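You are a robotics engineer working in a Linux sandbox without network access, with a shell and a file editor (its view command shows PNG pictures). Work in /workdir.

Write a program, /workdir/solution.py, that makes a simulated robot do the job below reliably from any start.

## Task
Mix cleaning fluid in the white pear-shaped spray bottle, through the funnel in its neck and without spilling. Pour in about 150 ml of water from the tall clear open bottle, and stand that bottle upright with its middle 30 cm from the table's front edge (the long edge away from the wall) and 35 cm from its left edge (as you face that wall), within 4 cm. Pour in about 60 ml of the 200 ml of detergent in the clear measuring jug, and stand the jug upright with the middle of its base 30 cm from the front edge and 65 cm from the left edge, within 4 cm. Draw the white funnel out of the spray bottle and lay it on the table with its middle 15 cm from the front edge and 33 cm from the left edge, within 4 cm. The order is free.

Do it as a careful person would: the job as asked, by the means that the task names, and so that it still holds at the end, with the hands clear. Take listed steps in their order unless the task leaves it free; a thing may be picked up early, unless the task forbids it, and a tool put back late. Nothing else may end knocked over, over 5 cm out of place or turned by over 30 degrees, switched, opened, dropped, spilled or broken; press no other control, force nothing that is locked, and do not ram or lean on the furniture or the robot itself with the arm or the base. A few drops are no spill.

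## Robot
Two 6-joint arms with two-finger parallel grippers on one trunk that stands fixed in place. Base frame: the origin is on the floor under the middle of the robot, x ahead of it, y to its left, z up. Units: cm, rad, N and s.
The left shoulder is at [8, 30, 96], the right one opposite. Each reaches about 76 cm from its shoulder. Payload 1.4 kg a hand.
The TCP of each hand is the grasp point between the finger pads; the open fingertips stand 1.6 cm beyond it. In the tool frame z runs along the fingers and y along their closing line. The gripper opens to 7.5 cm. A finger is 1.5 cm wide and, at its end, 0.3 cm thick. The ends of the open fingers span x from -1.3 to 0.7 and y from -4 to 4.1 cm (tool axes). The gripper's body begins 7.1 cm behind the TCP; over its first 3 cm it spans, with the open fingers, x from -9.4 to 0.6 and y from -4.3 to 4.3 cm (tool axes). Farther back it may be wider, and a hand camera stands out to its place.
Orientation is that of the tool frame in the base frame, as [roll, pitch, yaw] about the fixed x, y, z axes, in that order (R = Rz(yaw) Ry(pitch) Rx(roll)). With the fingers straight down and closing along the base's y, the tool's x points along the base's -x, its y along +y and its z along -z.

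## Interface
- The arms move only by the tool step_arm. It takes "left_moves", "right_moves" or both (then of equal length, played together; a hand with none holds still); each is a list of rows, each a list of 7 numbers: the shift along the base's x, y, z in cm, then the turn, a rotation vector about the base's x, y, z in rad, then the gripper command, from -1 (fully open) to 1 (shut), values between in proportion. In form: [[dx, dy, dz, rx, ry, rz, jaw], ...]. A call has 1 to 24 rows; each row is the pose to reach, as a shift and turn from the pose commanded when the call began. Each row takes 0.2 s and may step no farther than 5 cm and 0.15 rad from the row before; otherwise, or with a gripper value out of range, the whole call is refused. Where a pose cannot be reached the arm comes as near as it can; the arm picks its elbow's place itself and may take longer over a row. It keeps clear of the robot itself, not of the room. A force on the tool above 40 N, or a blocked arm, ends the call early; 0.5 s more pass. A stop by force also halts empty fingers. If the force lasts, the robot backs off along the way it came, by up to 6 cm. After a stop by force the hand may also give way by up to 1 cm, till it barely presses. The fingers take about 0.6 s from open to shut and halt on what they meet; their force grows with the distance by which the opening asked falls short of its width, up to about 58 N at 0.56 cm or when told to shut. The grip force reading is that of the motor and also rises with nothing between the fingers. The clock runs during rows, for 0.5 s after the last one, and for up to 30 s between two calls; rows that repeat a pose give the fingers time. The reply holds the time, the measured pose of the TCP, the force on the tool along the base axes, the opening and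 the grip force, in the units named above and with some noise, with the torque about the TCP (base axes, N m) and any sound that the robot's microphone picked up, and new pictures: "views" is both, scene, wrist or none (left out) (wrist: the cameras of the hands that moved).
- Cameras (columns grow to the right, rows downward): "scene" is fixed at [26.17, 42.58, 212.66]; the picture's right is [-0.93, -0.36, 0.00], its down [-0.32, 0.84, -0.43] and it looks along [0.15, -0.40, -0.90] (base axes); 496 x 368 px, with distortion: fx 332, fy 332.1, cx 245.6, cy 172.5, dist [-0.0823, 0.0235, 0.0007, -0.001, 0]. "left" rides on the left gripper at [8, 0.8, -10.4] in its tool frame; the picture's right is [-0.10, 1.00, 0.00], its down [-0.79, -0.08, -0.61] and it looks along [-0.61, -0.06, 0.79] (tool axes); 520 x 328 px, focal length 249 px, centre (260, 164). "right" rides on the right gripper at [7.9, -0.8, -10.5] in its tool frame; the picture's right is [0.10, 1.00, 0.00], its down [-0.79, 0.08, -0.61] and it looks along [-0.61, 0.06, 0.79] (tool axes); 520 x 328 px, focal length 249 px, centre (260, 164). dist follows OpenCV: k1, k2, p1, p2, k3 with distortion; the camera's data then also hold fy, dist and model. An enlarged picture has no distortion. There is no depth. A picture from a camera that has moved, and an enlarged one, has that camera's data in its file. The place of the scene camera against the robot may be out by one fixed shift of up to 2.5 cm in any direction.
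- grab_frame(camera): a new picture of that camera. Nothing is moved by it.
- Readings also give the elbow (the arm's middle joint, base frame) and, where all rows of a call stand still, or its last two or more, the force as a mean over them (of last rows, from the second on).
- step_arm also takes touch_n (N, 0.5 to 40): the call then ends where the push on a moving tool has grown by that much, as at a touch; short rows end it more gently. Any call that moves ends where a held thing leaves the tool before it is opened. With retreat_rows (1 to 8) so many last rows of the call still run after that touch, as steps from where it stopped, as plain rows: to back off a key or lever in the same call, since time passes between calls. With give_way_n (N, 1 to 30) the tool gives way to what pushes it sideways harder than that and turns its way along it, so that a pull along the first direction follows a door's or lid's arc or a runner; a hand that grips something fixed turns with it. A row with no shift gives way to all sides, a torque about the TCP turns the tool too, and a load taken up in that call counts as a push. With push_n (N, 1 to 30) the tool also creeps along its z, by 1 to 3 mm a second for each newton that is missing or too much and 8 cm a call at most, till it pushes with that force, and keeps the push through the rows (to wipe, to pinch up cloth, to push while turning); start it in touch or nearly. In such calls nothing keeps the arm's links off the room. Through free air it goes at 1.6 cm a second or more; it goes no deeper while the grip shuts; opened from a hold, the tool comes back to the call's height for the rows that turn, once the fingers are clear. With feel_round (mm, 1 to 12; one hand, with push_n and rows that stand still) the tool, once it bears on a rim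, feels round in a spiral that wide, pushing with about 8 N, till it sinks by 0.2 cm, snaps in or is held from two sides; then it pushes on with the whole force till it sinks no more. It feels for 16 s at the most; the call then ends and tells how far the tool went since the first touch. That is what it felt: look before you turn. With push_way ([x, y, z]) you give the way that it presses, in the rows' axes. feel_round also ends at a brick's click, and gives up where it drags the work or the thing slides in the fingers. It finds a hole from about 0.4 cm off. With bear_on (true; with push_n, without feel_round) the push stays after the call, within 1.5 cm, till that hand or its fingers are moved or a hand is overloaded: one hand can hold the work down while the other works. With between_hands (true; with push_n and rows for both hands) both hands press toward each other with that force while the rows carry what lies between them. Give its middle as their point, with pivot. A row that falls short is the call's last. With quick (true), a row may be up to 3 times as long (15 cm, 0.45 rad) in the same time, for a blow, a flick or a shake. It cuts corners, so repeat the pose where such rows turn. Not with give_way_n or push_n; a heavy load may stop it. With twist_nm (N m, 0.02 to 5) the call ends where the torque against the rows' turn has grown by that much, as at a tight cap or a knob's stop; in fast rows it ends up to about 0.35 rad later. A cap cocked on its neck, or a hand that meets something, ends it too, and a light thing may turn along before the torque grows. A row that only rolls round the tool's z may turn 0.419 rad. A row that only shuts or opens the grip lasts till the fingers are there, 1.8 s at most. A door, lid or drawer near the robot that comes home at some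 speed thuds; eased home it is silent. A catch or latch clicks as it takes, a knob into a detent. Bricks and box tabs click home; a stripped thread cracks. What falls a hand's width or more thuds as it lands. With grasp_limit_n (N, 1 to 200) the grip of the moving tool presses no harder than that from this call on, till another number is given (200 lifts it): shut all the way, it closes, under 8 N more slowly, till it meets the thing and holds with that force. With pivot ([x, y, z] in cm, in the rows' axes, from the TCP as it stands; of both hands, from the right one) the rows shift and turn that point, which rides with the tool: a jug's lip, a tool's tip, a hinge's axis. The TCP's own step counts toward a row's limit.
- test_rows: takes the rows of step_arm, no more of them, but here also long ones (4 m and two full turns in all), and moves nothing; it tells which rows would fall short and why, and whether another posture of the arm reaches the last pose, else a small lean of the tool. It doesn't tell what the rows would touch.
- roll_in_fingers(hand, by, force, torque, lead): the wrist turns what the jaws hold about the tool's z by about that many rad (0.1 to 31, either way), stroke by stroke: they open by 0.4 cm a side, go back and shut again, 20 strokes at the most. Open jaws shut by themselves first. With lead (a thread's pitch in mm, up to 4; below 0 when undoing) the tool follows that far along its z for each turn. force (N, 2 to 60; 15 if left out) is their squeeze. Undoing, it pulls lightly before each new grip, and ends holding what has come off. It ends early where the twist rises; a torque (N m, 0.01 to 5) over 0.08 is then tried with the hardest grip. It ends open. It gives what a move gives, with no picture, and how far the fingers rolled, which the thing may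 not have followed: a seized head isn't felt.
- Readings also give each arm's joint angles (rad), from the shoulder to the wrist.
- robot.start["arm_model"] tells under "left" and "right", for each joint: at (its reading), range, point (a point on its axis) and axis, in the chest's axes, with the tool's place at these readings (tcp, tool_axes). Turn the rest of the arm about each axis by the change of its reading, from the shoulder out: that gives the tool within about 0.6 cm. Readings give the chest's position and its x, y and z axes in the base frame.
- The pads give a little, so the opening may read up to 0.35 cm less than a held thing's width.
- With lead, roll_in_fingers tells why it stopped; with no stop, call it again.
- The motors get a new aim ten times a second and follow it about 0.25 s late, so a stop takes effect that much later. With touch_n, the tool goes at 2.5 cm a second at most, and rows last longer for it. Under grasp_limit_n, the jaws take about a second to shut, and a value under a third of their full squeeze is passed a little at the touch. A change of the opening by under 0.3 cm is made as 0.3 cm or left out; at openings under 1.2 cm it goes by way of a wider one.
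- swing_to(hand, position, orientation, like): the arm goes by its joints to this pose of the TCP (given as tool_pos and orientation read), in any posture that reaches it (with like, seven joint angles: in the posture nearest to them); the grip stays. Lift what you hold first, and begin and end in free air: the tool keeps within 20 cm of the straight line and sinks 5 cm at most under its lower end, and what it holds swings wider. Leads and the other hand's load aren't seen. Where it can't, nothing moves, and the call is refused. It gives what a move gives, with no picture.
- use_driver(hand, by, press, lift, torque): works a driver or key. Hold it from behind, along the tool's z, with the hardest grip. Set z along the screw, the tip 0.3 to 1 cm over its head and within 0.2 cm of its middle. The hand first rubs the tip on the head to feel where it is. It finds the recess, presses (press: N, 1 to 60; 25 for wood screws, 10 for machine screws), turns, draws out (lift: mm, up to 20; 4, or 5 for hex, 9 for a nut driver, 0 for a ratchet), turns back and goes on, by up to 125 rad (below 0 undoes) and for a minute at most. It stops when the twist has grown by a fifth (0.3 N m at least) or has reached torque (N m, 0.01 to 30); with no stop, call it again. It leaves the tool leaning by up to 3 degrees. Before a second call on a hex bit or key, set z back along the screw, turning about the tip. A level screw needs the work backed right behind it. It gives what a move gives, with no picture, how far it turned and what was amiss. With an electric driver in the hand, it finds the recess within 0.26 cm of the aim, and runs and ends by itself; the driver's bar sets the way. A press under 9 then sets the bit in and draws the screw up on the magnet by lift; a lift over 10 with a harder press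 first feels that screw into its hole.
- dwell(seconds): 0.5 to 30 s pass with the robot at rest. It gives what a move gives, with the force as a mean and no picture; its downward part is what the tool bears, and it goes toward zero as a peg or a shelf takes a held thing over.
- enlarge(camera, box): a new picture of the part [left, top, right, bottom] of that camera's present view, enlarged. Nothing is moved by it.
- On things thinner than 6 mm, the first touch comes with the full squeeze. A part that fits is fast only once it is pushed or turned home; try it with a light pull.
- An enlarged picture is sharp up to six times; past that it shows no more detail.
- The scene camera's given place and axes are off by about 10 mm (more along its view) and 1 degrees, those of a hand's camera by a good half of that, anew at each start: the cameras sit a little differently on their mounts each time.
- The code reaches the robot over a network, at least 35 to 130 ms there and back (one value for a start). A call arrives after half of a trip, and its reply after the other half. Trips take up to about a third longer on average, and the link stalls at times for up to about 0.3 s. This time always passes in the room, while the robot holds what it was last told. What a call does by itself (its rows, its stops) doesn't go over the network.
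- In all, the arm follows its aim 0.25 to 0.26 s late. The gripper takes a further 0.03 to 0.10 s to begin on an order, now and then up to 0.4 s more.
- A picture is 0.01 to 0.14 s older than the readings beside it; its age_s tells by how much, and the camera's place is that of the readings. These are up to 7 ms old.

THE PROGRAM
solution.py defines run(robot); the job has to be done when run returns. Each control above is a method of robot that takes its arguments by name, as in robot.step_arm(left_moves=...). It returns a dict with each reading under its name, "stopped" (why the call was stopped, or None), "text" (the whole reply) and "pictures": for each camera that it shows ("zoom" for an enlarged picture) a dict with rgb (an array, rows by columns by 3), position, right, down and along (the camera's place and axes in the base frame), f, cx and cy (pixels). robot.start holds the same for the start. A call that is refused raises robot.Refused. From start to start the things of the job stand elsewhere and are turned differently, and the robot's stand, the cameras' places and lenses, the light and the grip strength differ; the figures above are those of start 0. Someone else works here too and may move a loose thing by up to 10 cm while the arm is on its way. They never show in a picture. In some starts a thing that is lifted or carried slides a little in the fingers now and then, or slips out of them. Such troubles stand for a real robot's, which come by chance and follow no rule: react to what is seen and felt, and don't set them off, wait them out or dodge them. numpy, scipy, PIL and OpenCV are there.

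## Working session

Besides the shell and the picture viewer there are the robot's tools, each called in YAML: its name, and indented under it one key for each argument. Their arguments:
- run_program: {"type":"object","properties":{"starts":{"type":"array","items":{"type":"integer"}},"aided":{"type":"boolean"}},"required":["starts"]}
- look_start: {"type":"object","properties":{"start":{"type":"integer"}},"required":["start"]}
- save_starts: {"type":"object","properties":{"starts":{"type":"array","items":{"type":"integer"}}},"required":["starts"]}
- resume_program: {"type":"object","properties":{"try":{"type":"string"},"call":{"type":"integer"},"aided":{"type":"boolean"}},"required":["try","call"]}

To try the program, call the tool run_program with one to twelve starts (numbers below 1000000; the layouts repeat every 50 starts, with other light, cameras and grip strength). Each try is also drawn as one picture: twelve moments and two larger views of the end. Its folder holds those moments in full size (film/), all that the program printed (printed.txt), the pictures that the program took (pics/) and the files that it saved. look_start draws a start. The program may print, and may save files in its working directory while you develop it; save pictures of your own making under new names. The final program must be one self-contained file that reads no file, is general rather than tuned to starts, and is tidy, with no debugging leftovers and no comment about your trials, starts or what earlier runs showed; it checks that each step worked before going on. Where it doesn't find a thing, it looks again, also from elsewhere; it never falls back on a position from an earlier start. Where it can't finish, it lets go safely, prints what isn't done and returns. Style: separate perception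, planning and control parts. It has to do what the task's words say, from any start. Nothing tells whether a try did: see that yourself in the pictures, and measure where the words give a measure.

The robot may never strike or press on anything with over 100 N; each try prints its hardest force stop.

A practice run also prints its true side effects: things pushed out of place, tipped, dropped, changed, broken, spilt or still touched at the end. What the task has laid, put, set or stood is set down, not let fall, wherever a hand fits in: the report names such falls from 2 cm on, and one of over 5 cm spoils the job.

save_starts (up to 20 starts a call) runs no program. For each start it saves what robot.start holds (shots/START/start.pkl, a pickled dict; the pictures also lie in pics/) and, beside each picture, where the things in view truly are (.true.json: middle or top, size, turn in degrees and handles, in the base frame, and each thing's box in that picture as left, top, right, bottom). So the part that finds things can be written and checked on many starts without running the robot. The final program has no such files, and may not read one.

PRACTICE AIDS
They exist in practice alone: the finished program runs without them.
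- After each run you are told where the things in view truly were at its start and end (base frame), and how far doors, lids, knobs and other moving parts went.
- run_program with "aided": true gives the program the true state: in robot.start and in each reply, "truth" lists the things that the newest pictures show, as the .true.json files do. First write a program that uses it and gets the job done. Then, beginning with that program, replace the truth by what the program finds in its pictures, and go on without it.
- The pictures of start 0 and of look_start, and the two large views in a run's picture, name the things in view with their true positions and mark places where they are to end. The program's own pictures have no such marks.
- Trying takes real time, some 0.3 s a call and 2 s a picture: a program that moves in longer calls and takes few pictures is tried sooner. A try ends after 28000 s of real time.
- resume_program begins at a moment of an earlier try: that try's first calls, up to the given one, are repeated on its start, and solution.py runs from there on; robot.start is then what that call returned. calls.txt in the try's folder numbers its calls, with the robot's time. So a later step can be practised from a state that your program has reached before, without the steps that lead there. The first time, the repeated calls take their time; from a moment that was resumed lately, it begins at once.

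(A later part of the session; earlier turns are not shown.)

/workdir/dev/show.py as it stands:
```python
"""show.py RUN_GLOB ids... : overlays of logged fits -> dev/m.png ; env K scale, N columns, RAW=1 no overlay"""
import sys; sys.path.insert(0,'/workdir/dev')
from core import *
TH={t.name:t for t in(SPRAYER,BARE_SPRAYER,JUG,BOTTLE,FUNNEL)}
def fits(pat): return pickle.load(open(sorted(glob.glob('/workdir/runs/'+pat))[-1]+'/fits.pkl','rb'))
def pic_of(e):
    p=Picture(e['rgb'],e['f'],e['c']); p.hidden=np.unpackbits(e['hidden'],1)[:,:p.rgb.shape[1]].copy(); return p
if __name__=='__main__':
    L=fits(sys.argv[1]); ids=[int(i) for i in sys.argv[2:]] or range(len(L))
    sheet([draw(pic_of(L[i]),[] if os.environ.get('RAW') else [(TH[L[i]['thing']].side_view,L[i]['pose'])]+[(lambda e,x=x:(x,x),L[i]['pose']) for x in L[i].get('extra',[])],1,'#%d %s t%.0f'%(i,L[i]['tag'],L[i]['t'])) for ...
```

```bash
cd /workdir/runs; grep -E "MOVED|GAUGE W|stance|plan|shut|let go|miss|lead" 028_start22/debug.txt | cut -c1-150; echo; awk '$1+0>295' 028_start20/debug.txt | cut -c1-150 | head -20; echo;  awk '$1+0>35 && $1+0<54 || $1+0>395 && $1+0<425' 028_start19/debug.txt | cut -c1-150; grep -h " lead " 028*/debug.txt | awk '{print $3}' | sort -n | tr '\n' ' '
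```

```text
  7.9 plan handle the water bottle left cost 2.5 [ 56.2  17.6 103.7] az-14 pitch11
 24.9 shut left W 5.55 [ 56.3  17.5 103.7] az-14 pitch10 off [-0.1 -0.1  0. ] [-0.1  0.  -0.1]
 27.7   lead 4.3 [ 0.5 -0.   4.3] [-1.8 -6.6  0.1] [-0.27  0.11  1.97 -0.32 -0.01 -0.08] trim [ 0. -0.  0.] [-0. -0. -0.]
 33.5 stance [24. 12.] eye [ 34. -40. 114.]
 46.8   lead 4.5 [-0.  -0.2  4.5] [-5.5 -5.2 -0.1] [-0.83  0.34  1.61 -0.21 -0.14 -0.07] trim [ 0. -0.  0.] [-0. -0. -0.]
 49.8 GAUGE W #6 262.3 c0.37 expected 270
 51.7   lead 4.7 [-0.1 -0.   4.7] [-5.8 -5.1  0.1] [-0.84  0.33  1.75 -0.46 -0.13 -0.08] trim [ 0. -0.  0.] [-0. -0. -0.]
 53.3 GAUGE W #7 256.8 c0.32 expected 270
 56.8 GAUGE W #8 262.0 c0.36 expected 270
 74.2 let go left [ 56.1  17.4 103.7] az-10 pitch10 miss [-0.2 -0.1  0.3] [ 0.  -0.3 -0.4] trim [ 0. -0.  0.] [-0. -0. -0.] [92.0, 114.9]
 80.6 plan handle the water bottle left cost 2.6 [ 56.2  17.6 103.7] az-14 pitch11
 95.7 shut left W 5.57 [ 56.2  17.6 103.7] az-14 pitch11 off [-0.  -0.1  0. ] [0.  0.  0.1]
104.2 stance [24. 12.] eye [ 34. -40. 114.]
120.2 GAUGE W #16 258.6 c0.41 expected 270
123.7 GAUGE W #17 254.2 c0.33 expected 270
127.3 GAUGE W #18 258.4 c0.39 expected 270
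145.7 let go left [ 56.4  17.5 103.8] az-9 pitch10 miss [ 0.1 -0.1  0.3] [-0.3 -0.8  0.2] trim [ 0.2  0.1 -0.4] [-0.   0.   0.5] [92.0, 115.0]
152.2 plan handle the measuring jug right cost 4.5 [ 55.7 -29.8 105.2] az-42 pitch35
174.8 shut right J 0.59 [ 55.5 -30.2 105.3] az-44 pitch34 off [-0.2 -0.4  0.1] [-1.   0.3 -0.1]
188.3 let go right [ 51.5 -28.9 105.5] az23 pitch33 miss [ 0.3 -0.   0.5] [-0.4 -1.3 -0.1] trim [-0.  0.  0.] [ 0. -0. -0.] [91.6, 107.2]
192.0   scene: J q0.87 [ 19.29 -74.68] yaw 57 MOVED [0.3 0.8 0. ] [ 0.   0.  -2.8] #24
192.0 plan handle the measuring jug right cost 1.1 [ 48.2 -41.1 100.7] az-32 pitch19
204.5 shut right J 0.96 [ 48.5 -41.1 100.9] az-32 pitch19 off [ 0.2 -0.2  0.2] [-0.7 -0.5  0.3]
211.0 stance [96. -6.] eye [ 14.  -8. 109.]
274.7 let go right [ 66.1 -32.6 101. ] az10 pitch18 miss [0.1 0.1 0.4] [-0.  -1.1  0.3] trim [-0.  -0.1 -1. ] [-0.3  0.8  0.4] [91.8, 107.1]
280.9 plan handle the water bottle left cost 2.5 [ 56.2  17.6 103.7] az-14 pitch11
296.9 shut left W 5.58 [ 56.3  17.6 103.7] az-15 pitch10 off [ 0.1 -0.1  0. ] [-0.   0.3  0. ]
307.0 stance [32. 18.] eye [ 39. -46. 109.]
323.6 GAUGE W #44 260.9 c0.82 expected 270
346.4   move left [ 44.9 -16.  118. ] az-54 pitch17 miss [ 0.4 -0.1 -1.9] [1.5 1.9 0.1] load [2.42]
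350.9   lead 4.9 [ 0.  -0.2  4.9] [-6.  -5.2  0.3] [-0.93  0.41  1.49 -0.13  0.21 -0.14] trim [ 0. -0. -0.] [ 0.  0. -0.]
352.5   lead 5.1 [-0.2  0.   5.1] [-6.2 -5.1  0.2] [-0.93  0.41  1.61 -0.36  0.23 -0.11] trim [ 0. -0. -0.] [ 0.  0. -0.]
352.5   move left [ 44.4 -16.4 110.5] az-39 pitch2 miss [ 0.3 -0.1 -1.7] [ 1.6  1.9 -0.1] load [2.65]
354.1 GAUGE W #49 253.6 c0.81 expected 207
385.8 GAUGE W #54 195.1 c0.88 expected 199
417.5 GAUGE W #59 129.4 c0.72 expected 137
449.9 GAUGE W #64 107.7 c0.79 expected 112
476.4 let go left [ 64.7   6.1 104. ] az-40 pitch9 miss [ 0.  -0.1  0.5] [-0.3 -1.3 -0.3] trim [ 0.2  0.2 -0.6] [ 0.4 -0.3 -0.1] [91.9, 115.2]
483.6   scene: W q0.61 [ 30.88 -35.69] yaw 50 MOVED [ 0.9 -0.7  0. ] [0. 0. 0.] #67
483.6 plan draw the funnel right cost 0.8 [ 53.6 -11.4 114.1] az-20 pitch26
500.3 shut right F 0.93 [ 53.9 -11.  114. ] az-21 pitch26 off [ 0.4 -0.4 -0.1] [-0.5 -1.2  0.3]
512.7   scene: B q0.92 [ 20.69 -51.37] yaw 87 MOVED [-0.4 -2.6 -0. ] [0. 0. 0.] #73
519.0 let go right [ 48.3  11.9 100.2] az55 pitch41 miss [0.1 0.1 0.6] [ 0.5 -0.6  0. ] trim [-0.1 -0.   0.5] [ 0.3 -0.4 -0.1] [85.4, 102.9]
528.7   scene: F q0.84 [ 15.77 -32.17] yaw -126 MOVED [0.8 1.  0. ] [-6.8  2.4  4.1] #77

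299.3   scene: J q0.85 [ 30.58 -65.04] yaw 109 MOVED [ 0.6 -0.   0. ] [0.  0.  9.3] #45
299.3 plan draw the funnel left cost 0.8 [ 46.8  -6.6 114.1] az-39 pitch26
305.2 sight left S #46 q0.77/0.77/0.01 surprise 1.53 bias [-0.1 -0.  -1. ] [1.6 2.7 0.8]
308.6 sight left S #47 q0.64/0.64/0.36 surprise 0.63 bias [-0.3 -0.5 -1.2] [1.9 3.4 0.8]
312.1 TROUBLE the spray bottle with the funnel is not where it was
312.1 let go left [ 45.6  -6.  117.3] az-39 pitch24 miss [ 0.1  0.1 -0.3] [0.1 0.  0.1] trim [0.  0.3 0.8] [-0.5 -1.2  0.3] None
313.7    sprang [-0. -0.  0.] [0. 0. 0.]
319.8 plan draw the funnel left cost 0.8 [ 46.8  -6.6 114.1] az-39 pitch26
325.8 sight left S #49 q0.66/0.66/0.19 surprise 2.30 bias [ 1.2 -0.9 -0.9] [4.5 8.1 0.9]
328.8 TROUBLE the spray bottle with the funnel is not where it was
328.8 let go left [ 44.8  -5.6 117.4] az-39 pitch20 miss [0.1 0.1 0.2] [-0.3 -0.2 -0. ] trim [ 0.2 -0.4  0.3] [-0.5 -0.3  0. ] None
330.4    sprang [-0. -0.  0.] [0. 0. 0.]
336.1 plan draw the funnel left cost 0.5 [ 50.5   1.3 114.1] az-9 pitch26
341.6 sight left S #51 q0.65/0.65/0.62 surprise 2.76 bias [ 1.3 -1.1 -0.5] [3.8 8.2 2. ]
345.4 sight left S #52 q0.60/0.60/0.23 surprise 0.87 bias [ 0.3 -0.9 -1. ] [3.7 7.6 1.9]
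348.1 sight left S #53 q0.62/0.62/0.61 surprise 0.28 bias [ 0.2 -1.  -1. ] [3.5 6.8 1.9]
354.2 shut left F 0.38 [ 50.6   1.  114.3] az-10 pitch26 off [ 0.1 -0.2  0.2] [-0.9 -0.1 -0.3]
356.5 held F #54 q0.82/0.82/0.62 HOLD [-0.3  0.3  0. ] [-4.  -0.7 -1.3] tilt 3.5/2 err [ 0.2 -0.2 -0.2]
364.4 held F #55 q0.85/0.85/0.49 HOLD [-0.  -0.   0.1] [0.3 3.5 0. ] tilt 62.1/65 err [ 0.1 -1.  -0.1]
368.5 let go left [44.1  6.9 99.4] az-24 pitch60 miss [ 0.2 -0.   0.6] [-0.2 -1.1  0.3] trim [-0.1 -0.1 -0.5] [0.3 0.1 0.1] [85.7, 103.0]

 41.3 sight right S #4 q0.74/0.81/0.09 surprise 2.53 bias [ 2.8 -1.1  0.8] [ 0.  -2.6 -1.5]
 41.3 watch W #5 q0.48/0.44/0.24 in tool [ 1.1  0.5 -0.2] [-0.1  0.4  0.8] tilt 44.0/46 err [ 0.5  0.3 -0.6]
 48.8 GAUGE W #6 263.8 c0.92 expected 270
 52.6 watch W #8 q0.59/0.54/0.34 in tool [-0.8  0.6  1.6] [-0.2  0.4  1. ] tilt 43.8/45 err [-0.1  1.3 -1.1]
 52.6 HOLD [ 0.  -1.7 -0.4] [0. 0. 0.] tilt 43.8/45 err [ 1.6  1.3 -1. ]
 52.6 TROUBLE the water bottle slid in the fingers
395.1 let go right [ 70.1 -30.3 101.1] az10 pitch18 miss [0.2 0.  0.3] [ 0.6 -0.9  0.4] trim [ 0.2 -0.1 -1. ] [-0.3  0.4  0.3] [91.8, 107.1]
396.3    sprang [ 0.  -0.  -0.4] [-0.3  0.4  0. ]
401.5   scene: J q0.94 [ 30.72 -64.48] yaw 105 MOVED [0.6 0.5 0. ] [0.  0.  5.8] #59
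401.5 plan draw the funnel left cost 0.9 [ 55.2  -4.7 114.1] az-40 pitch26
406.6 sight left S #60 q0.76/0.76/0.08 surprise 1.01 bias [ 3.6 -0.3 -1.2] [ 4.5 -0.8 -0.2]
410.2   scene: S q0.76 [ 20.77 -45.07] yaw 177 MOVED [ 0.6 -0.1  0. ] [ 0.   0.  87.8] #61
410.2 sight left S #62 q0.72/0.72/0.51 surprise 2.24 bias [ 3.7 -0.7 -1.4] [ 7.1  2.9 -0.5]
410.2 TROUBLE the left arm does not reach that far
410.2 let go left [ 55.2  -5.1 116.6] az-40 pitch25 miss [-0.  -0.1  0.1] [ 0.2 -0.3  0. ] trim [ 0.  -0.2 -0.3] [ 0.7 -0.1  0.1] None
412.0    sprang [0. 0. 0.] [ 0.  -0.   0.1]
418.8 plan draw the funnel left cost 0.8 [ 55.7  -4.7 114.1] az-41 pitch26
424.4 sight left S #63 q0.80/0.80/0.08 surprise 2.03 bias [ 4.4 -0.5 -1. ] [ 5.3  0.6 -0.3]
lead 4.1 4.2 4.3 4.4 4.5 4.6 4.6 4.6 4.7 4.9 4.9 4.9 4.9 5.1 
```

```bash
cd /workdir; cat dev/sh.py | head -30; N=3 python dev/sh.py 028_start22:6,44,68,69 028_start20:46,47,48,50 028_start19:5,8,61,62
```

```text
import sys; sys.path.insert(0,'/workdir/dev')
from show import *
ims=[]
for a in sys.argv[1:]:
    pat,ids=a.split(':'); L=fits(pat); ids=[int(i) for i in ids.split(',')]
    ims+=[draw(pic_of(L[i]),[] if os.environ.get('RAW') else [(TH[L[i]['thing']].side_view,L[i]['pose'])]+[(lambda e,x=x:(x,x),L[i]['pose']) for x in L[i].get('extra',[])],1,'%s #%d'%(pat,i)) for i in ids]
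sheet(ims,int(os.environ.get('N',3)),k=float(os.environ.get('K',1)))
```

View /workdir/dev/m.png

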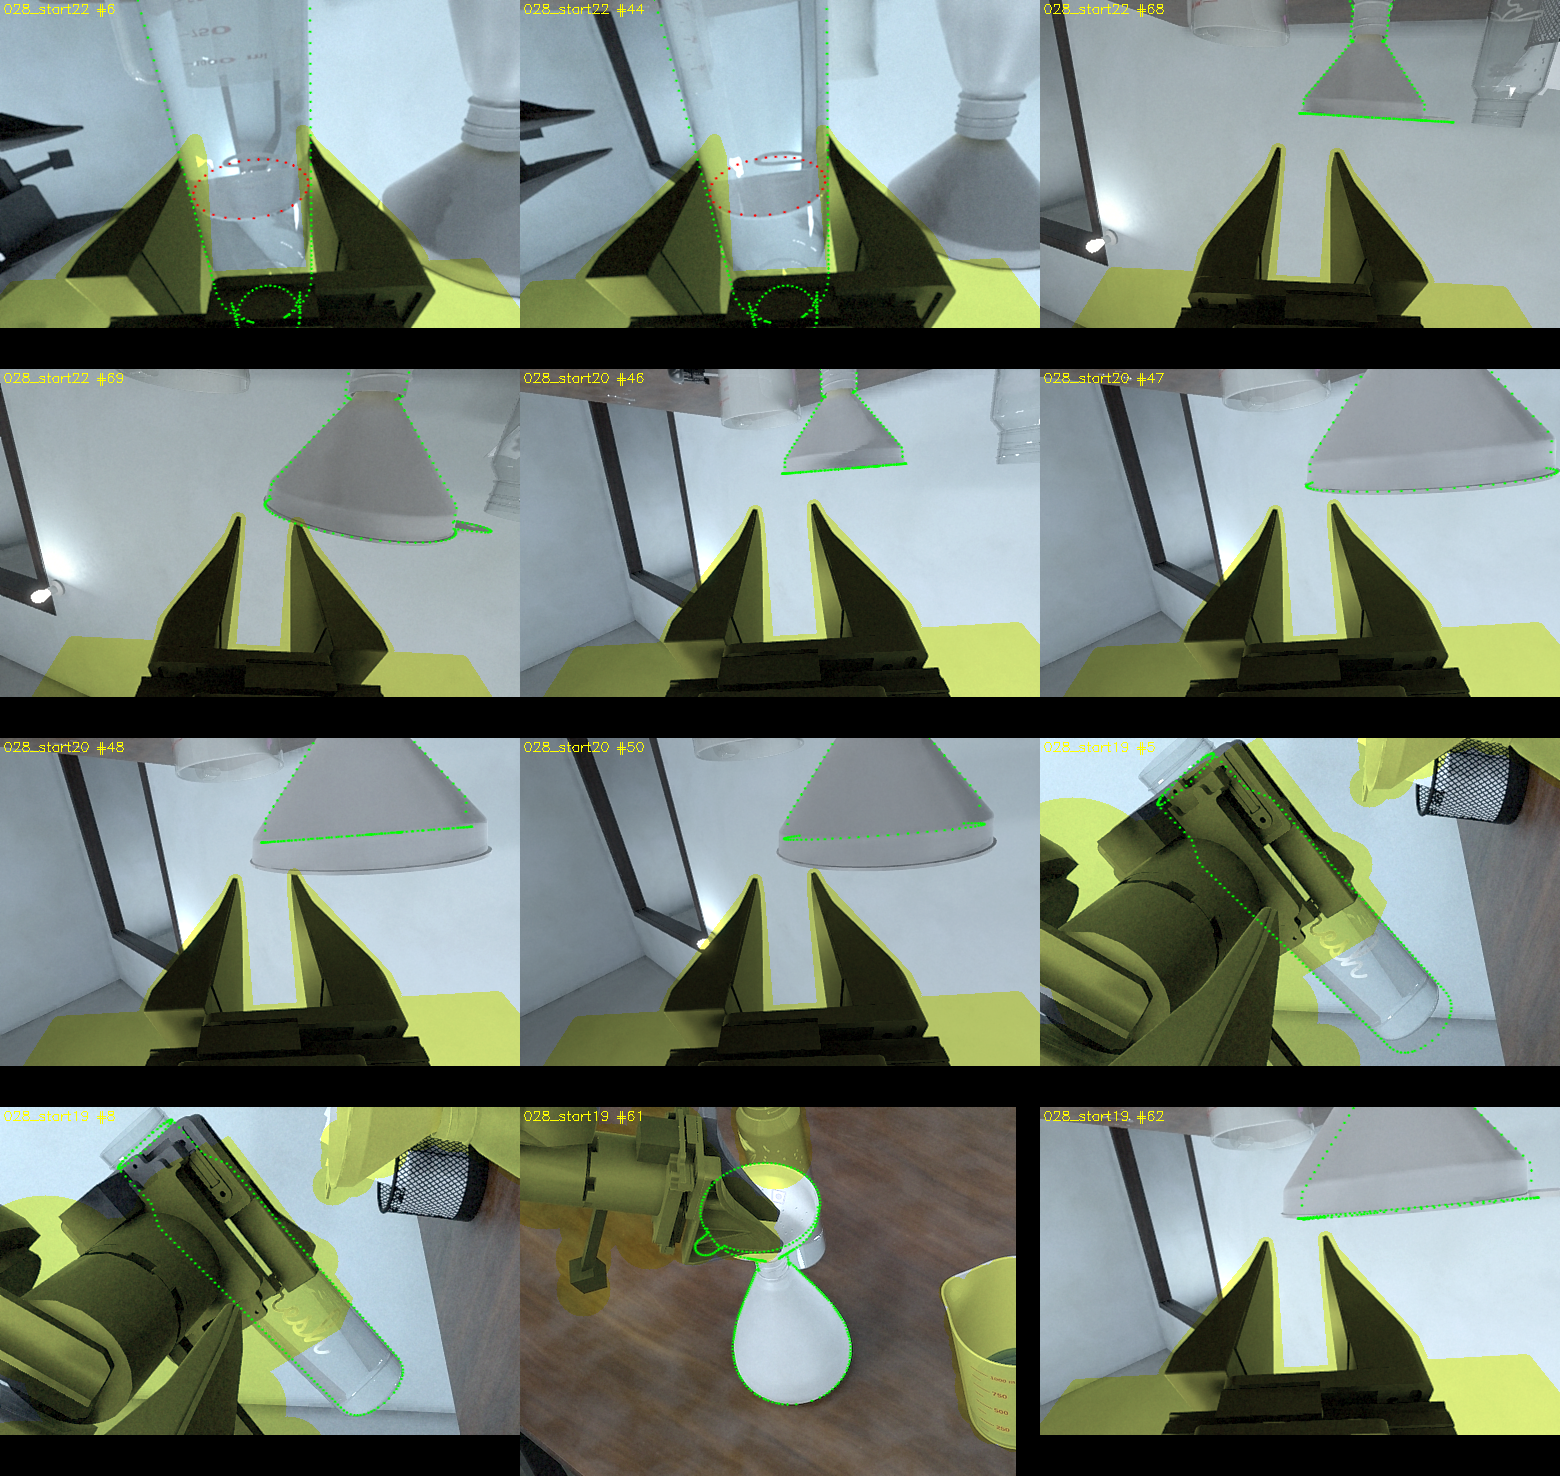

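```bash
cd /workdir/dev; cat src/30_vision.py src/32_gauge.py src/36_handcam.py src/20_shapes.py
```

```text
# ----------------------------------------------------------------------------------------------
# Perception: fitting outlines to pictures
# ----------------------------------------------------------------------------------------------


class Picture:
    """An undistorted picture, its pinhole camera and its edges."""

    def __init__(self, rgb, focal, centre):
        self.rgb = np.asarray(rgb, np.float32)
        self.focal = focal
        self.centre = np.asarray(centre, float)
        self.hidden = np.zeros(self.rgb.shape[:2], np.uint8)
        smooth = cv2.GaussianBlur(self.rgb, (0, 0), 0.9)
        dx, dy = (cv2.Sobel(smooth, cv2.CV_32F, a, 1 - a, scale=1 / 8) for a in (1, 0))
        self.tensor = np.stack([(dx * dx).sum(2), (dx * dy).sum(2), (dy * dy).sum(2)], -1)
        self.grain = float(np.median(self.tensor[::3, ::3, 0] + self.tensor[::3, ::3, 2])) + 0.05
        self._fields = {}

    def project(self, points):
        """Pixels of points given in the camera's frame."""
        return self.centre + self.focal * points[..., :2] / np.maximum(points[..., 2:], 0.1)

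    def shows(self, pixels):
        rows, columns = self.hidden.shape
        x, y = np.rint(pixels[..., 0]).astype(int), np.rint(pixels[..., 1]).astype(int)
        inside = (x > 2) & (x < columns - 3) & (y > 2) & (y < rows - 3)
        return inside & (self.hidden[y * inside, x * inside] == 0)

    def hide(self, corners, margin):
        """Leaves out of all fits what lies behind a convex body, given in the camera's frame."""
        hull = cv2.convexHull(np.rint(np.clip(self.project(corners), -9000, 9000)).astype(np.int32))
        cv2.fillConvexPoly(self.hidden, hull, 1)
        cv2.polylines(self.hidden, [hull], True, 1, 2 * margin)

    def hide_balls(self, balls):
        """Leaves out of all fits what lies behind balls, given in the camera's frame."""
        balls = balls[balls[:, 2] > 1.5 * balls[:, 3]]
        for pixel, radius in zip(self.project(balls[:, :3]), self.focal * balls[:, 3] / balls[:, 2]):
            cv2.circle(self.hidden, (int(pixel[0]), int(pixel[1])), int(radius), 1, -1)

    def field(self, blur):
        """Edge directions as vectors of twice the angle, of length near 1 on any clear edge."""
        if blur not in self._fields:
            xx, xy, yy = np.moveaxis(cv2.GaussianBlur(self.tensor, (0, 0), 0.6), -1, 0)
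            field = np.stack([xx - yy, 2 * xy], -1) / (xx + yy + 5 * self.grain)[..., None]
            self._fields[blur] = cv2.GaussianBlur(field, (0, 0), blur) if blur else field
        return self._fields[blur]


def sample(image, pixels):
    """The image's values at pixels of shape (n, m, 2)."""
    pixels = pixels.astype(np.float32)
    return cv2.remap(image, pixels[..., 0], pixels[..., 1], cv2.INTER_LINEAR, borderMode=cv2.BORDER_REPLICATE)


def trace(picture, poses, points, tangents):
    """Pixels and normals of edge points, for poses of the thing in the camera's frame."""
    pixels = picture.project(apply(poses, points))
    along = unit(picture.project(apply(poses, points + 0.05 * tangents)) - pixels)
    return pixels, along[..., ::-1] * [1, -1]


def agreement(picture, outline, poses, blur=0):
    """For each of some nearby poses in the camera's frame, the share (to 1) of the outline that lies on edges."""
    points, tangents = outline(inverse(poses[::len(poses) // 50 + 1])[:, :3, 3].mean(0))
    if blur:
        points, tangents = points[::2], tangents[::2]
    scores = []
    for part in np.array_split(poses, len(poses) // 1500 + 1):
        pixels, normals = trace(picture, part, points, tangents)
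        field = sample(picture.field(blur), pixels)
        x, y = normals[..., 0], normals[..., 1]
        match = np.maximum(field[..., 0] * (x * x - y * y) + field[..., 1] * 2 * x * y, -0.3)
        shown = picture.shows(pixels)
        scores.append((match * shown).mean(1) / (0.9 * shown.mean(1) + 0.1))
    return np.concatenate(scores)


def nearest_edges(picture, pixels, normals, reach):
    """How far along each normal the likeliest edge lies, and how much it is to be trusted."""
    steps = np.arange(-reach - 1, reach + 1.25, 0.5)
    probes = pixels[:, None] + steps[:, None] * normals[:, None]
    aside = (normals[:, ::-1] * [1.5, -1.5])[:, None]
    xx, xy, yy = np.moveaxis(sum(sample(picture.tensor, probes + k * aside) for k in (-1, 0, 1)) / 3, -1, 0)
    x, y = normals[:, :1], normals[:, 1:]
    across = np.maximum(xx * x * x + 2 * xy * x * y + yy * y * y, 0)
    trust = np.maximum(2 * across - xx - yy, 0) / (xx + yy + 5 * picture.grain)
    strength = ndimage.gaussian_filter1d(np.sqrt(across), 0.8, axis=1)
    before, at, after = strength[:, :-2], strength[:, 1:-1], strength[:, 2:]
    steps, trust = steps[1:-1], trust[:, 1:-1] * ((at >= before) & (at > after))
    best = np.arange(len(pixels)), (trust * at ** 0.25 * np.exp(-(steps / reach) ** 2)).argmax(1)
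    fraction = (after - before)[best] / np.maximum((2 * at - before - after)[best], 1e-6) / 4
    return steps[best[1]] + np.clip(fraction, -0.25, 0.25), trust[best] ** 2 * picture.shows(pixels)


def refine(picture, outline, pose_of, start, spread, reaches=(8, 5, 3, 2, 2)):
    """Pulls an outline onto the edges of a picture.

    pose_of maps unknowns to the outline's pose in the camera's frame; they are expected within
    their spread of zero. Returns the unknowns and the agreement reached.
    """
    values, spread = np.array(start, float), np.asarray(spread, float)
    for reach in reaches:
        pose = pose_of(values)
        points, tangents = outline(inverse(pose)[:3, 3])
        pixels, normals = trace(picture, pose, points, tangents)
        offsets, trust = nearest_edges(picture, pixels, normals, reach)
        varied = picture.project(apply(pose_of(values + 0.01 * np.diag(spread)), points))
        slopes = dot(varied - pixels, normals) / 0.01
        step = np.zeros(len(values))
        for _ in range(4):
            weights = trust / (1 + ((step @ slopes - offsets) / (0.4 * reach)) ** 2) / (1.5 + 0.3 * reach) ** 2
            weighted = slopes * weights
            step = np.linalg.solve(weighted @ slopes.T + np.eye(len(values)), weighted @ offsets - values / spread)
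        values += step * spread
    return values, agreement(picture, outline, pose_of(values)[None])[0]


def agreement_near(picture, outline, view, centre):
    """The agreement of an outline at this pose in the camera's frame, give or take a little."""
    return refine(picture, outline, lambda step: view @ nudge(step, centre), np.zeros(6),
                  [0.12] * 3 + [0.4 * DEG] * 3, (4, 3, 2))[1]


def share_shown(picture, outline, view):
    """How much of an outline, at this pose in the camera's frame, is neither hidden nor out of the picture."""
    return picture.shows(picture.project(apply(view, outline(inverse(view)[:3, 3])[0]))).mean()


def best_apart(scores, places, count, distance):
    """Indices of the best scores whose places lie at least this far from each other."""
    scores, chosen = scores.copy(), []
    while len(chosen) < count and np.isfinite(scores.max()):
        chosen.append(scores.argmax())
        scores[np.linalg.norm(places - places[chosen[-1]], axis=1) < distance] = -np.inf
    return chosen


def fit(picture, outline, pose_of, spread, count=8000):
    """Like refine, but first searches all over the spread for where to start."""
    draws = np.r_[np.zeros((1, len(spread))), np.random.default_rng(0).normal(0, 1.2, (count, len(spread)))]
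    poses = pose_of(draws * spread)
    scores = agreement(picture, outline, poses, 2.5) - 0.001 * dot(draws, draws)
    middle = outline(inverse(poses[0])[:3, 3])[0].mean(0)
    fits = [refine(picture, outline, pose_of, draws[index] * spread, spread, (10, 7, 5, 3, 2, 2))
            for index in best_apart(scores, apply(poses, middle), 6, 0.6)]
    return max(fits, key=lambda each: each[1] - 0.004 * np.sum((each[0] / spread) ** 2))


def find_on_table(picture, camera, thing, spots):
    """The best place for the thing, at rest on one of these (x, y) spots, and how well it fits."""
    view, eye = inverse(camera), camera[:3, 3]
    blocks = np.unique((spots - spots.min(0)) // 16, axis=0, return_inverse=True)[1].ravel()
    groups = [shift(*spots[blocks == block].T, TABLE_HEIGHT) @ rest
              for block in range(blocks.max() + 1) for rest in thing.rests]
    scores = np.concatenate([agreement(picture, thing.body, view @ group, 1.5) for group in groups])
    places = np.concatenate(groups)

    def settle(place, outline, reaches):
        middle = apply(place, thing.middle)
        values, quality = refine(picture, outline, lambda step: view @ nudge(step, middle) @ place,
                                 np.zeros(6), [3, 3, 0.25, 0.6 * DEG, 0.6 * DEG, 20 * DEG], reaches)
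        ray = middle + values[:3] - eye
        return nudge(np.r_[values[:3] - ray * values[2] / ray[2], 0, 0, values[5]], middle) @ place, quality

    fits = []
    for index in best_apart(scores, places[:, :3, 3], 8, 1.2):
        place, quality = settle(places[index], thing.body, (6, 4, 2))
        if not thing.round:
            turned = place @ turn(z=np.arange(0, 360, 3) * DEG)
            marks = [agreement(picture, thing.outline, view @ each[None], 1)[0] for each in turned]
            place, quality = settle(turned[np.argmax(marks)], thing.outline, (4, 3, 2))
        quality *= min(1.0, 2 * share_shown(picture, thing.outline, view @ place))
        fits.append((place, quality))
        if quality > 0.75:
            break
    return max(fits, key=lambda each: each[1])
def without_print(picture, width):
    """The picture's shades (as logarithms) without strokes and glints of up to this many pixels across."""
    brush = cv2.getStructuringElement(cv2.MORPH_ELLIPSE, (int(width) | 1,) * 2)
    shades = np.log(cv2.GaussianBlur(picture.rgb.mean(2), (0, 0), 0.8) + 5)
    return cv2.morphologyEx(cv2.morphologyEx(shades, cv2.MORPH_CLOSE, brush), cv2.MORPH_OPEN, brush)


def read_gauge(picture, vessel, view, up, expected, doubt):
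    """How much the vessel holds, and how clearly (to 1) that shows: the picture darkens at the liquid's upper edge.

    view is the vessel's pose in the camera's frame; up is given in the vessel's frame.
    """
    step, eye = 0.025, inverse(view)[:3, 3]
    low, high = (vessel.filled(max(expected + 3 * side * doubt, 20), up)[-1] for side in (-1, 1))
    offsets = span((high - low) @ up / 2 + 0.5, step)
    middle = vessel.waterlines((low + high) @ up / 2, up)[0].mean(0)
    shades = without_print(picture, 0.4 * picture.focal / np.linalg.norm(eye - middle))
    readings = []
    for lean in make_pose(rotvec=span(5 * DEG, 1 * DEG)[:, None] * unit(eye - middle)):
        normal = apply(lean, up)
        levels = middle @ normal + offsets
        lines = vessel.waterlines(levels, normal)
        pixels = picture.project(apply(view, lines))
        facing = dot(np.cross(np.gradient(lines, axis=1), normal), unit(eye - lines))
        widths = np.maximum(facing * np.sign(levels - eye @ normal)[:, None], 0)
        shown = widths * picture.shows(pixels)
        strip = sample(shades, pixels)
        sharp, broad = (ndimage.gaussian_filter1d(strip, blur, axis=0, order=1) * blur for blur in (3, 12))
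        rise = (np.tanh(sharp / 0.03) + np.tanh(broad / 0.04)) / 2
        clearness = (rise * shown).sum(1) / (0.7 * shown.sum(1) + 0.3 * widths.sum(1) + 1e-6)
        volumes = np.interp(levels, levels[::8], [vessel.volume_under(level, normal) for level in levels[::8]])
        merits = clearness - 0.02 * ((volumes - expected) / doubt) ** 2
        readings.append(np.c_[merits, volumes, clearness])
    merits, volumes, clearness = np.concatenate(readings).T
    best = merits.argmax()
    weights = np.exp((merits - merits[best]) / 0.03) * (np.abs(volumes - volumes[best]) < 8)
    return float(np.average(volumes, weights=weights)), float(clearness[best])
# ----------------------------------------------------------------------------------------------
# Perception: the hand cameras
# ----------------------------------------------------------------------------------------------


def reading_pose(reply, side):
    pose = make_pose(reply[side + "_tool_pos"])
    pose[:3, :3] = Rotation.from_euler("xyz", reply[side + "_orientation"]).as_matrix()
    return pose


class HandCamera:
    """The camera on a hand. The fingers that it sees tell where it really sits."""

    def __init__(self, link, side):
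        self.link, self.side = link, side
        self.data = link.start["pictures"][side]
        self.mount = inverse(reading_pose(link.start, side)) @ camera_pose(self.data)
        self.latest = None

    def _take(self, box=None):
        if box is None:
            return as_picture(self.link.call("grab_frame", camera=self.side)["pictures"][self.side])
        return as_picture(self.link.call("enlarge", camera=self.side, box=box)["pictures"]["zoom"])

    def calibrate(self):
        """Fits the mount to the open fingers, seen against something light; tells whether that worked."""
        given = self.mount
        values, quality = fit(self._take(), finger_outline(self.side),
                              lambda step: inverse(nudge(step, given[:3, 3]) @ given), [0.6] * 3 + [0.4 * DEG] * 3)
        if quality > 0.6:
            self.mount = nudge(values, given[:3, 3]) @ given
        return quality > 0.6

    def _mask(self, picture, opening):
        for corners in gripper_blocks(opening):
            picture.hide(apply(inverse(self.mount), corners), int(4 * picture.focal / self.data["f"]))
        return picture

    def covers(self, points):
        """Which points, given in the tool's frame, would be in view past the open fingers."""
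        picture = self._mask(as_picture(self.data), FULL_OPENING)
        return picture.shows(picture.project(apply(inverse(self.mount), points)))

    def look(self, opening, box=None):
        """A picture, or an enlarged part of one, with the gripper left out."""
        self.latest = self._mask(self._take(box), opening)
        return self.latest

    def close_up(self, opening, balls):
        """An enlarged picture of balls given in the camera's frame."""
        size = np.array(self.data["rgb"].shape[1::-1])
        reaches = 1.3 * balls[:, 3:] + 0.8
        corners = np.r_[balls[:, :2] - reaches, balls[:, :2] + reaches]
        pixels = [self.data["cx"], self.data["cy"]] + self.data["f"] * corners / np.tile(balls[:, 2:3], (2, 1))
        part = size * min(1.0, (np.ptp(pixels, axis=0) / size).max())
        corner = np.clip((pixels.min(0) + pixels.max(0) - part) / 2, 0, size - part)
        return self.look(opening, [int(value) for value in np.r_[corner, corner + part]])
# ----------------------------------------------------------------------------------------------
# Models: outlines of the things
#
# An outline is a function from the eye's place to the points and tangents of the edges seen from
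# there, all in the thing's own frame: the origin lies under its axis and z points up.
# ----------------------------------------------------------------------------------------------

SPACING = 0.35


def curve(points, spacing=SPACING):
    """An edge that is seen from everywhere."""
    points = resample(points, spacing)
    tangents = unit(np.gradient(points, axis=0))
    return lambda eye: (points, tangents)


def ring(radius, height):
    return curve(radius * heading(np.linspace(0, 2 * np.pi, 90)) + height * UP)


def revolved(profile):
    """The silhouette of a solid of revolution, whose profile lists (radius, height) from below."""
    fine = ndimage.gaussian_filter1d(resample(profile, 0.01), 8, axis=0, mode="nearest")[30:-30]
    radius, height = fine.T
    inward, outward = unit(np.gradient(fine, axis=0)).T

    def outline(eye):
        cosine = (radius + inward * (eye[2] - height) / np.maximum(outward, 1e-6)) / np.hypot(*eye[:2])
        seen = np.abs(cosine) < 1
        angle = np.arccos(np.clip(cosine, -1, 1))
        steps = np.hypot(0.01, radius * np.gradient(angle)) * seen
        picks = np.unique(np.searchsorted(np.cumsum(steps), np.arange(SPACING / 2, steps.sum(), SPACING)))
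        radial = heading(bearing(eye) + np.r_[angle[picks], -angle[picks]])
        picks = np.r_[picks, picks]
        points = radius[picks, None] * radial + height[picks, None] * UP
        return points, unit(np.cross(outward[picks, None] * radial - inward[picks, None] * UP, eye - points))

    return outline


def solid(profile, *details):
    """An opaque solid of revolution, and as much of the details as it does not hide."""
    whole = joined(revolved(profile), *details)
    radius, height = np.transpose(profile)

    def outline(eye):
        points, tangents = whole(eye)
        probes = points + np.arange(1.0, 22.0)[:, None, None] * unit(eye - points)
        walls = np.interp(probes[..., 2], height, radius, left=0, right=0)
        clear = (np.hypot(probes[..., 0], probes[..., 1]) > walls - 0.1).all(0)
        return points[clear], tangents[clear]

    return outline


def bent_bar(path, thickness, width):
    """The silhouette of an oval bar along a path of (x, z) points; its width lies along y."""
    path = ndimage.gaussian_filter1d(resample(path, SPACING), 1, axis=0, mode="nearest")
    middle = np.insert(path, 1, 0, axis=1)
    along = unit(np.gradient(middle, axis=0))
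    wide = np.array([0, width / 2, 0])
    thick = np.cross(along, [0, thickness / 2, 0])

    def outline(eye):
        side = unit(np.cross(along, eye - middle))
        share = unit(np.stack([(side * thick).sum(1), side @ wide], -1))
        reach = share[:, :1] * thick + share[:, 1:] * wide
        return np.r_[middle + reach, middle - reach], np.r_[along, along]

    return outline


def joined(*outlines):
    return lambda eye: tuple(map(np.concatenate, zip(*(outline(eye) for outline in outlines))))
```

```bash
cd /workdir/runs; for s in 22 23; do sed -n '/plan draw/,$p' 028_start$s/debug.txt | cut -c1-150 | head -9; done; grep -h "shut .* F " 02[18]*/debug.txt | cut -c1-150; cd ..; N=4 K=0.75 python dev/sh.py 028_start22:70,71,72,73
```

```text
483.6 plan draw the funnel right cost 0.8 [ 53.6 -11.4 114.1] az-20 pitch26
487.9 sight right S #68 q0.69/0.69/0.57 surprise 0.69 bias [0.6 1.7 0.6] [ 2.9  2.7 -0.8]
491.0 sight right S #69 q0.65/0.65/0.37 surprise 0.51 bias [-0.2  1.9  0.2] [3.2 0.4 0. ]
493.6 sight right S #70 q0.64/0.64/0.61 surprise 0.25 bias [-0.2  1.9  0.1] [ 3.1 -0.1  0.1]
500.3 shut right F 0.93 [ 53.9 -11.  114. ] az-21 pitch26 off [ 0.4 -0.4 -0.1] [-0.5 -1.2  0.3]
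502.7 held F #71 q0.70/0.70/0.07 HOLD [-0.5  0.5 -0.1] [ -5.  -14.6   3.8] tilt 11.1/13 err [-0.   0.3 -0.2]
512.7 held F #72 q0.82/0.82/0.69 HOLD [ 0.2 -0.2 -0.2] [ 1.2 -1.8 -2.2] tilt 65.7/65 err [0.  0.6 0. ]
512.7   scene: B q0.92 [ 20.69 -51.37] yaw 87 MOVED [-0.4 -2.6 -0. ] [0. 0. 0.] #73
512.7 TROUBLE the spray bottle has moved
296.6 plan draw the funnel left cost 1.7 [ 50.2  -4.2 114. ] az-41 pitch19
302.0 sight left S #44 q0.78/0.78/0.53 surprise 1.34 bias [-1.5  2.8 -0.2] [3.2 2.9 0.6]
305.2 sight left S #45 q0.69/0.69/0.24 surprise 0.66 bias [-1.6  3.2 -0.7] [3.3 2.2 1. ]
307.9 sight left S #46 q0.66/0.66/0.64 surprise 0.22 bias [-1.6  3.3 -0.7] [3.1 1.6 1.2]
314.5 shut left F 0.43 [ 50.3  -4.2 114.5] az-42 pitch19 off [-0.1 -0.3  0.5] [-0.9  0.3 -0.2]
317.6 held F #47 q0.76/0.76/0.24 HOLD [ 0.   0.2 -0.1] [ 0.5 -6.2  1.9] tilt 13.0/12 err [-0.4  0.8  0.1]
323.1 held F #48 q0.80/0.80/0.74  tilt 64.6/68 err [ 0.3  0.9 -0.4]
323.1   scene: B q0.91 [ 21.38 -49.68] yaw 87 MOVED [ 0.7 -1.2 -0. ] [0. 0. 0.] #49
327.4 let go left [ 49.3  16.8 100.9] az-28 pitch16 miss [0.3 0.  0.5] [-0.7 -1.  -0. ] trim [ 0.1  0.1 -0.5] [-0.3  0.6  0.1] [85.9, 103.3]
330.2 shut left F 0.52 [ 54.8   3.5 114.3] az-16 pitch26 off [0.  0.4 0.2] [ 1.   0.1 -0. ]
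381.1 shut right F 0.45 [ 52.5  -2.5 114.6] az40 pitch26 off [ 0.3 -0.1  0.5] [ 0.1 -0.7 -0.2]
387.1 shut right F 0.42 [ 59.3 -26.6 114.4] az26 pitch26 off [-0.2 -0.1  0.3] [-0.1  0.7  0.1]
300.6 shut right F 0.41 [ 57.4  -7.1 114.6] az1 pitch25 off [0.5 0.2 0.5] [ 1.3 -1.4  0.1]
284.3 shut right F 0.47 [ 55.5  -1.  114.6] az26 pitch25 off [-0.2 -0.3  0.5] [-1.1  0.7  0. ]
338.2 shut right F 0.42 [ 57.7 -19.1 114.6] az0 pitch26 off [ 0.2 -0.3  0.5] [-0.2 -0.6  0.2]
326.1 shut left F 0.49 [ 54.1   5.5 114.5] az-24 pitch25 off [-0.2  0.5  0.4] [1.1 0.6 0.2]
300.9 shut left F 0.48 [ 51.3  -5.3 114.4] az-40 pitch19 off [-0.  -0.2  0.4] [-0.7  0.3  0.2]
294.9 shut left F 0.55 [ 44.9  -4.4 114.6] az-47 pitch26 off [ 0.1 -0.2  0.5] [-1.4 -0.3 -0. ]
308.4 shut right F 0.38 [ 59.1  -8.9 114.4] az29 pitch26 off [ 0.4 -0.   0.3] [-0.3 -0.7  0.1]
433.7 shut left F 0.36 [ 55.9  -4.8 114.6] az-41 pitch26 off [-0.1 -0.3  0.5] [-0.4  0.5  0.4]
354.2 shut left F 0.38 [ 50.6   1.  114.3] az-10 pitch26 off [ 0.1 -0.2  0.2] [-0.9 -0.1 -0.3]
358.3 shut left F 0.49 [ 58.4  -1.1 114.6] az-31 pitch18 off [0.3 0.2 0.6] [ 0.7 -1.  -0.3]
500.3 shut right F 0.93 [ 53.9 -11.  114. ] az-21 pitch26 off [ 0.4 -0.4 -0.1] [-0.5 -1.2  0.3]
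314.5 shut left F 0.43 [ 50.3  -4.2 114.5] az-42 pitch19 off [-0.1 -0.3  0.5] [-0.9  0.3 -0.2]
```

View /workdir/dev/m.png

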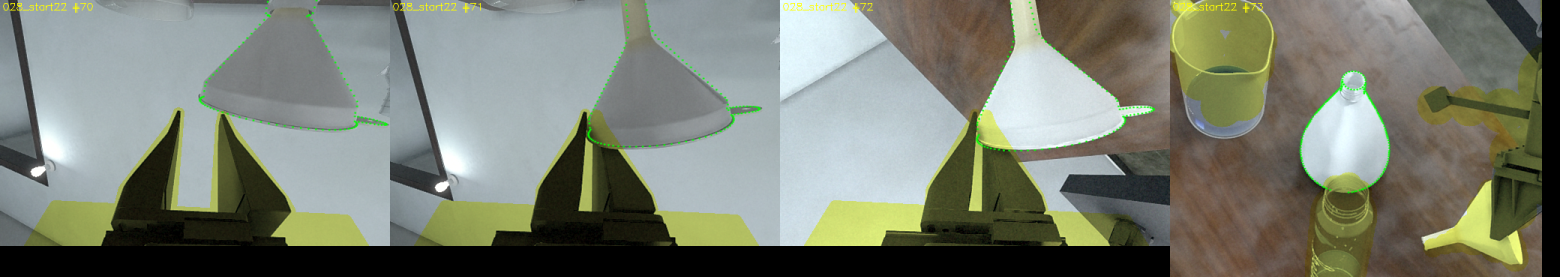

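```bash
cd /workdir; grep -E "stance|sight right S|scene:|calib" runs/028_start21/debug.txt | head -8 | cut -c1-150;  grep -E "stance" runs/028_start19/debug.txt; cat dev/w.py; python dev/w.py 028 W; python dev/w.py 021 W; cat dev/show.py; cat dev/src/10_geometry.py
```

```text
  3.4 calibrate left q0.99 [ 0.5  0.3 -0.2] [0.1 0.1 0. ]
  7.8 calibrate right q0.96 [-0.7 -0.2  1. ] [ 0.7  0.3 -0.5]
  7.8   scene: S q0.93 [ 22.7  -47.42] yaw -82 
  7.8   scene: J q0.89 [ 13.48 -71.06] yaw 0 
  7.8   scene: W q0.63 [ 21.89 -20.41] yaw 0 
 29.4 stance [-88. -12.] eye [ 39. -28. 119.]
 38.5 sight right S #3 q0.80/0.83/0.02 surprise 5.00 bias [ 0.3 -1.4 -3. ] [-0.1  7.8 -2.9]
199.5   scene: J q0.92 [ 22.49 -73.13] yaw 31 MOVED [-0.   1.9  0. ] [ 0.   0.  -4.4] #26
 33.0 stance [-72. -12.] eye [ 24. -20. 119.]
 98.7 stance [-112.  -24.] eye [ 29. -11. 114.]
327.3 stance [104. -12.] eye [ 19.  -7. 114.]
import re,glob,sys
for d in sorted(glob.glob('/workdir/runs/%s_start*/debug.txt'%sys.argv[1])):
    out=[]; first=False
    for l in open(d):
        if 'stance' in l: first=True
        if m:=re.search(r'watch %s #\d+ q\S+?/(\S+?)/(\S+) in tool \[(.*?)\]'%sys.argv[2],l):
            v=[float(x) for x in m[3].split()]
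            out.append('|' if first else '%d(%.1f,%.1f)'%(100*(float(m[1])-float(m[2])),v[0],v[2]) if abs(v[0])+abs(v[2])/2>0.3 else '.'); first=False
    print(d.split('/')[-2],' '.join(out))
028_start13 | . . . . . -1(-0.3,0.1) .
028_start17 | . . . . . . .
028_start18 | . . . . . . .
028_start19 | 20(-0.8,1.6) | . . . 0(-0.2,0.2) . . . . . 0(-0.2,0.2) .
028_start20 | 37(0.4,-0.3) 46(0.2,-0.4) 39(0.3,-0.3) 41(0.3,-0.3) 35(0.3,-0.3) 41(0.3,-0.3) 37(0.4,-0.2)
028_start21 | . . . . . . .
028_start22 | | | . . . . . . . . .
028_start23 | . . . . . . .
021_start1 | . . . . . . . 18(-0.2,-0.3) 43(-0.1,-0.4)
021_start10 | . . 39(0.7,-1.3) 38(-0.1,-0.9) 34(-0.1,-1.0) | .
021_start11 | . . . -1(-0.2,0.2) . 8(-0.3,0.3) . 7(-0.3,0.2) . 6(-0.3,0.3) .
021_start12 | . . . . . . 41(0.4,-0.4)
021_start13 | 4(0.2,0.2) . . . . . .
021_start14 | 43(0.2,-0.2) . . . 70(0.3,-0.6) 41(0.1,-0.6) 69(0.3,-0.6)
021_start15 | . . . . . . . 7(-0.3,0.2) .
021_start16 | . . . . . 1(-0.2,0.2) . 10(-0.2,0.2) .
"""show.py RUN_GLOB ids... : overlays of logged fits -> dev/m.png ; env K scale, N columns, RAW=1 no overlay"""
import sys; sys.path.insert(0,'/workdir/dev')
from core import *
TH={t.name:t for t in(SPRAYER,BARE_SPRAYER,JUG,BOTTLE,FUNNEL)}
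def fits(pat): return pickle.load(open(sorted(glob.glob('/workdir/runs/'+pat))[-1]+'/fits.pkl','rb'))
def pic_of(e):
    p=Picture(e['rgb'],e['f'],e['c']); p.hidden=np.unpackbits(e['hidden'],1)[:,:p.rgb.shape[1]].copy(); return p
if __name__=='__main__':
    L=fits(sys.argv[1]); ids=[int(i) for i in sys.argv[2:]] or range(len(L))
    sheet([draw(pic_of(L[i]),[] if os.environ.get('RAW') else [(TH[L[i]['thing']].side_view,L[i]['pose'])]+[(lambda e,x=x:(x,x),L[i]['pose']) for x in L[i].get('extra',[])],1,'#%d %s t%.0f'%(i,L[i]['tag'],L[i]['t'])) for i in ids],int(os.environ.get('N',3)),k=float(os.environ.get('K',1)))
"""Mix cleaning fluid in a spray bottle: pour water and detergent through the funnel, then clear it away.

Parts: geometry, models, perception, planning, control, and the job itself.
Lengths are in cm, volumes in ml, forces in N, angles in rad; a pose is a 4 x 4 matrix.
"""
from collections import namedtuple
from contextlib import suppress
from itertools import product

import cv2
import numpy as np
from scipy import ndimage
from scipy.sparse.csgraph import dijkstra
from scipy.spatial.distance import cdist
from scipy.spatial.transform import Rotation, Slerp


class Trouble(Exception):
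    """A step did not work."""


class Moved(Trouble):
    """A thing is no longer where a step was planned for."""


# ----------------------------------------------------------------------------------------------
# Geometry
# ----------------------------------------------------------------------------------------------

DEG = np.pi / 180
UP = np.array([0.0, 0.0, 1.0])


def unit(v):
    return v / (np.linalg.norm(v, axis=-1, keepdims=True) + 1e-12)


def wrap(angle):
    return (angle + np.pi) % (2 * np.pi) - np.pi


def heading(angle):
    """The level unit vector(s) at this angle from the x axis."""
    angle = np.asarray(angle, float)
    return np.stack([np.cos(angle), np.sin(angle), np.zeros_like(angle)], -1)


def bearing(v):
    return np.arctan2(v[..., 1], v[..., 0])


def dot(a, b):
    return (a * b).sum(-1)


def make_pose(position=(0, 0, 0), rotvec=(0, 0, 0)):
    """One pose, or a stack of them."""
    position, rotvec = np.broadcast_arrays(position, rotvec)
    pose = np.tile(np.eye(4), position.shape[:-1] + (1, 1))
    turns = Rotation.from_rotvec(np.array(rotvec, float).reshape(-1, 3)).as_matrix()
    pose[..., :3, :3], pose[..., :3, 3] = turns.reshape(position.shape + (3,)), position
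    return pose


def shift(x=0.0, y=0.0, z=0.0):
    return make_pose(np.stack(np.broadcast_arrays(x, y, z), -1))


def turn(x=0.0, y=0.0, z=0.0):
    return make_pose(rotvec=np.stack(np.broadcast_arrays(x, y, z), -1))


def inverse(pose):
    return np.linalg.inv(pose)


def apply(pose, points):
    """Points (n, 3) or one point, moved by one pose or by each of a stack of poses."""
    points = np.asarray(points, float)
    if points.ndim == 1:
        return pose[..., :3, :3] @ points + pose[..., :3, 3]
    return points @ np.swapaxes(pose[..., :3, :3], -1, -2) + pose[..., None, :3, 3]


def nudge(step, centre):
    """The motion that turns by step[3:6] about the centre and shifts by step[0:3]."""
    return make_pose(centre + step[..., :3], step[..., 3:6]) @ make_pose(-centre)


def difference(pose, origin):
    """Shift and rotation vector from one pose to another, in the axes both are given in."""
    rotvec = Rotation.from_matrix(pose[:3, :3] @ origin[:3, :3].T).as_rotvec()
    return np.r_[pose[:3, 3] - origin[:3, 3], rotvec]


def tilt_of(pose):
    return np.arccos(np.clip(pose[2, 2], -1, 1))


def between(start, end, step=2.0, angle=0.08):
    """Evenly spaced poses on the straight way from start (left out) to end."""
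    change = difference(end, start)
    count = int(np.ceil(max(np.linalg.norm(change[:3]) / step, np.linalg.norm(change[3:]) / angle, 1)))
    parts = np.linspace(0, 1, count + 1)[1:, None]
    return nudge(parts * change, start[:3, 3]) @ start


def resample(points, spacing):
    """A polyline with its points evenly spaced."""
    points = np.asarray(points, float)
    length = np.r_[0, np.cumsum(np.linalg.norm(np.diff(points, axis=0), axis=1))]
    at = np.linspace(0, length[-1], max(2, int(round(length[-1] / spacing)) + 1))
    return np.stack([np.interp(at, length, column) for column in points.T], -1)


def lattice(*axes):
    return np.stack(np.meshgrid(*axes, indexing="ij"), -1).reshape(-1, len(axes))


def span(half, step):
    count = int(round(half / step))
    return np.arange(-count, count + 1) * step
```

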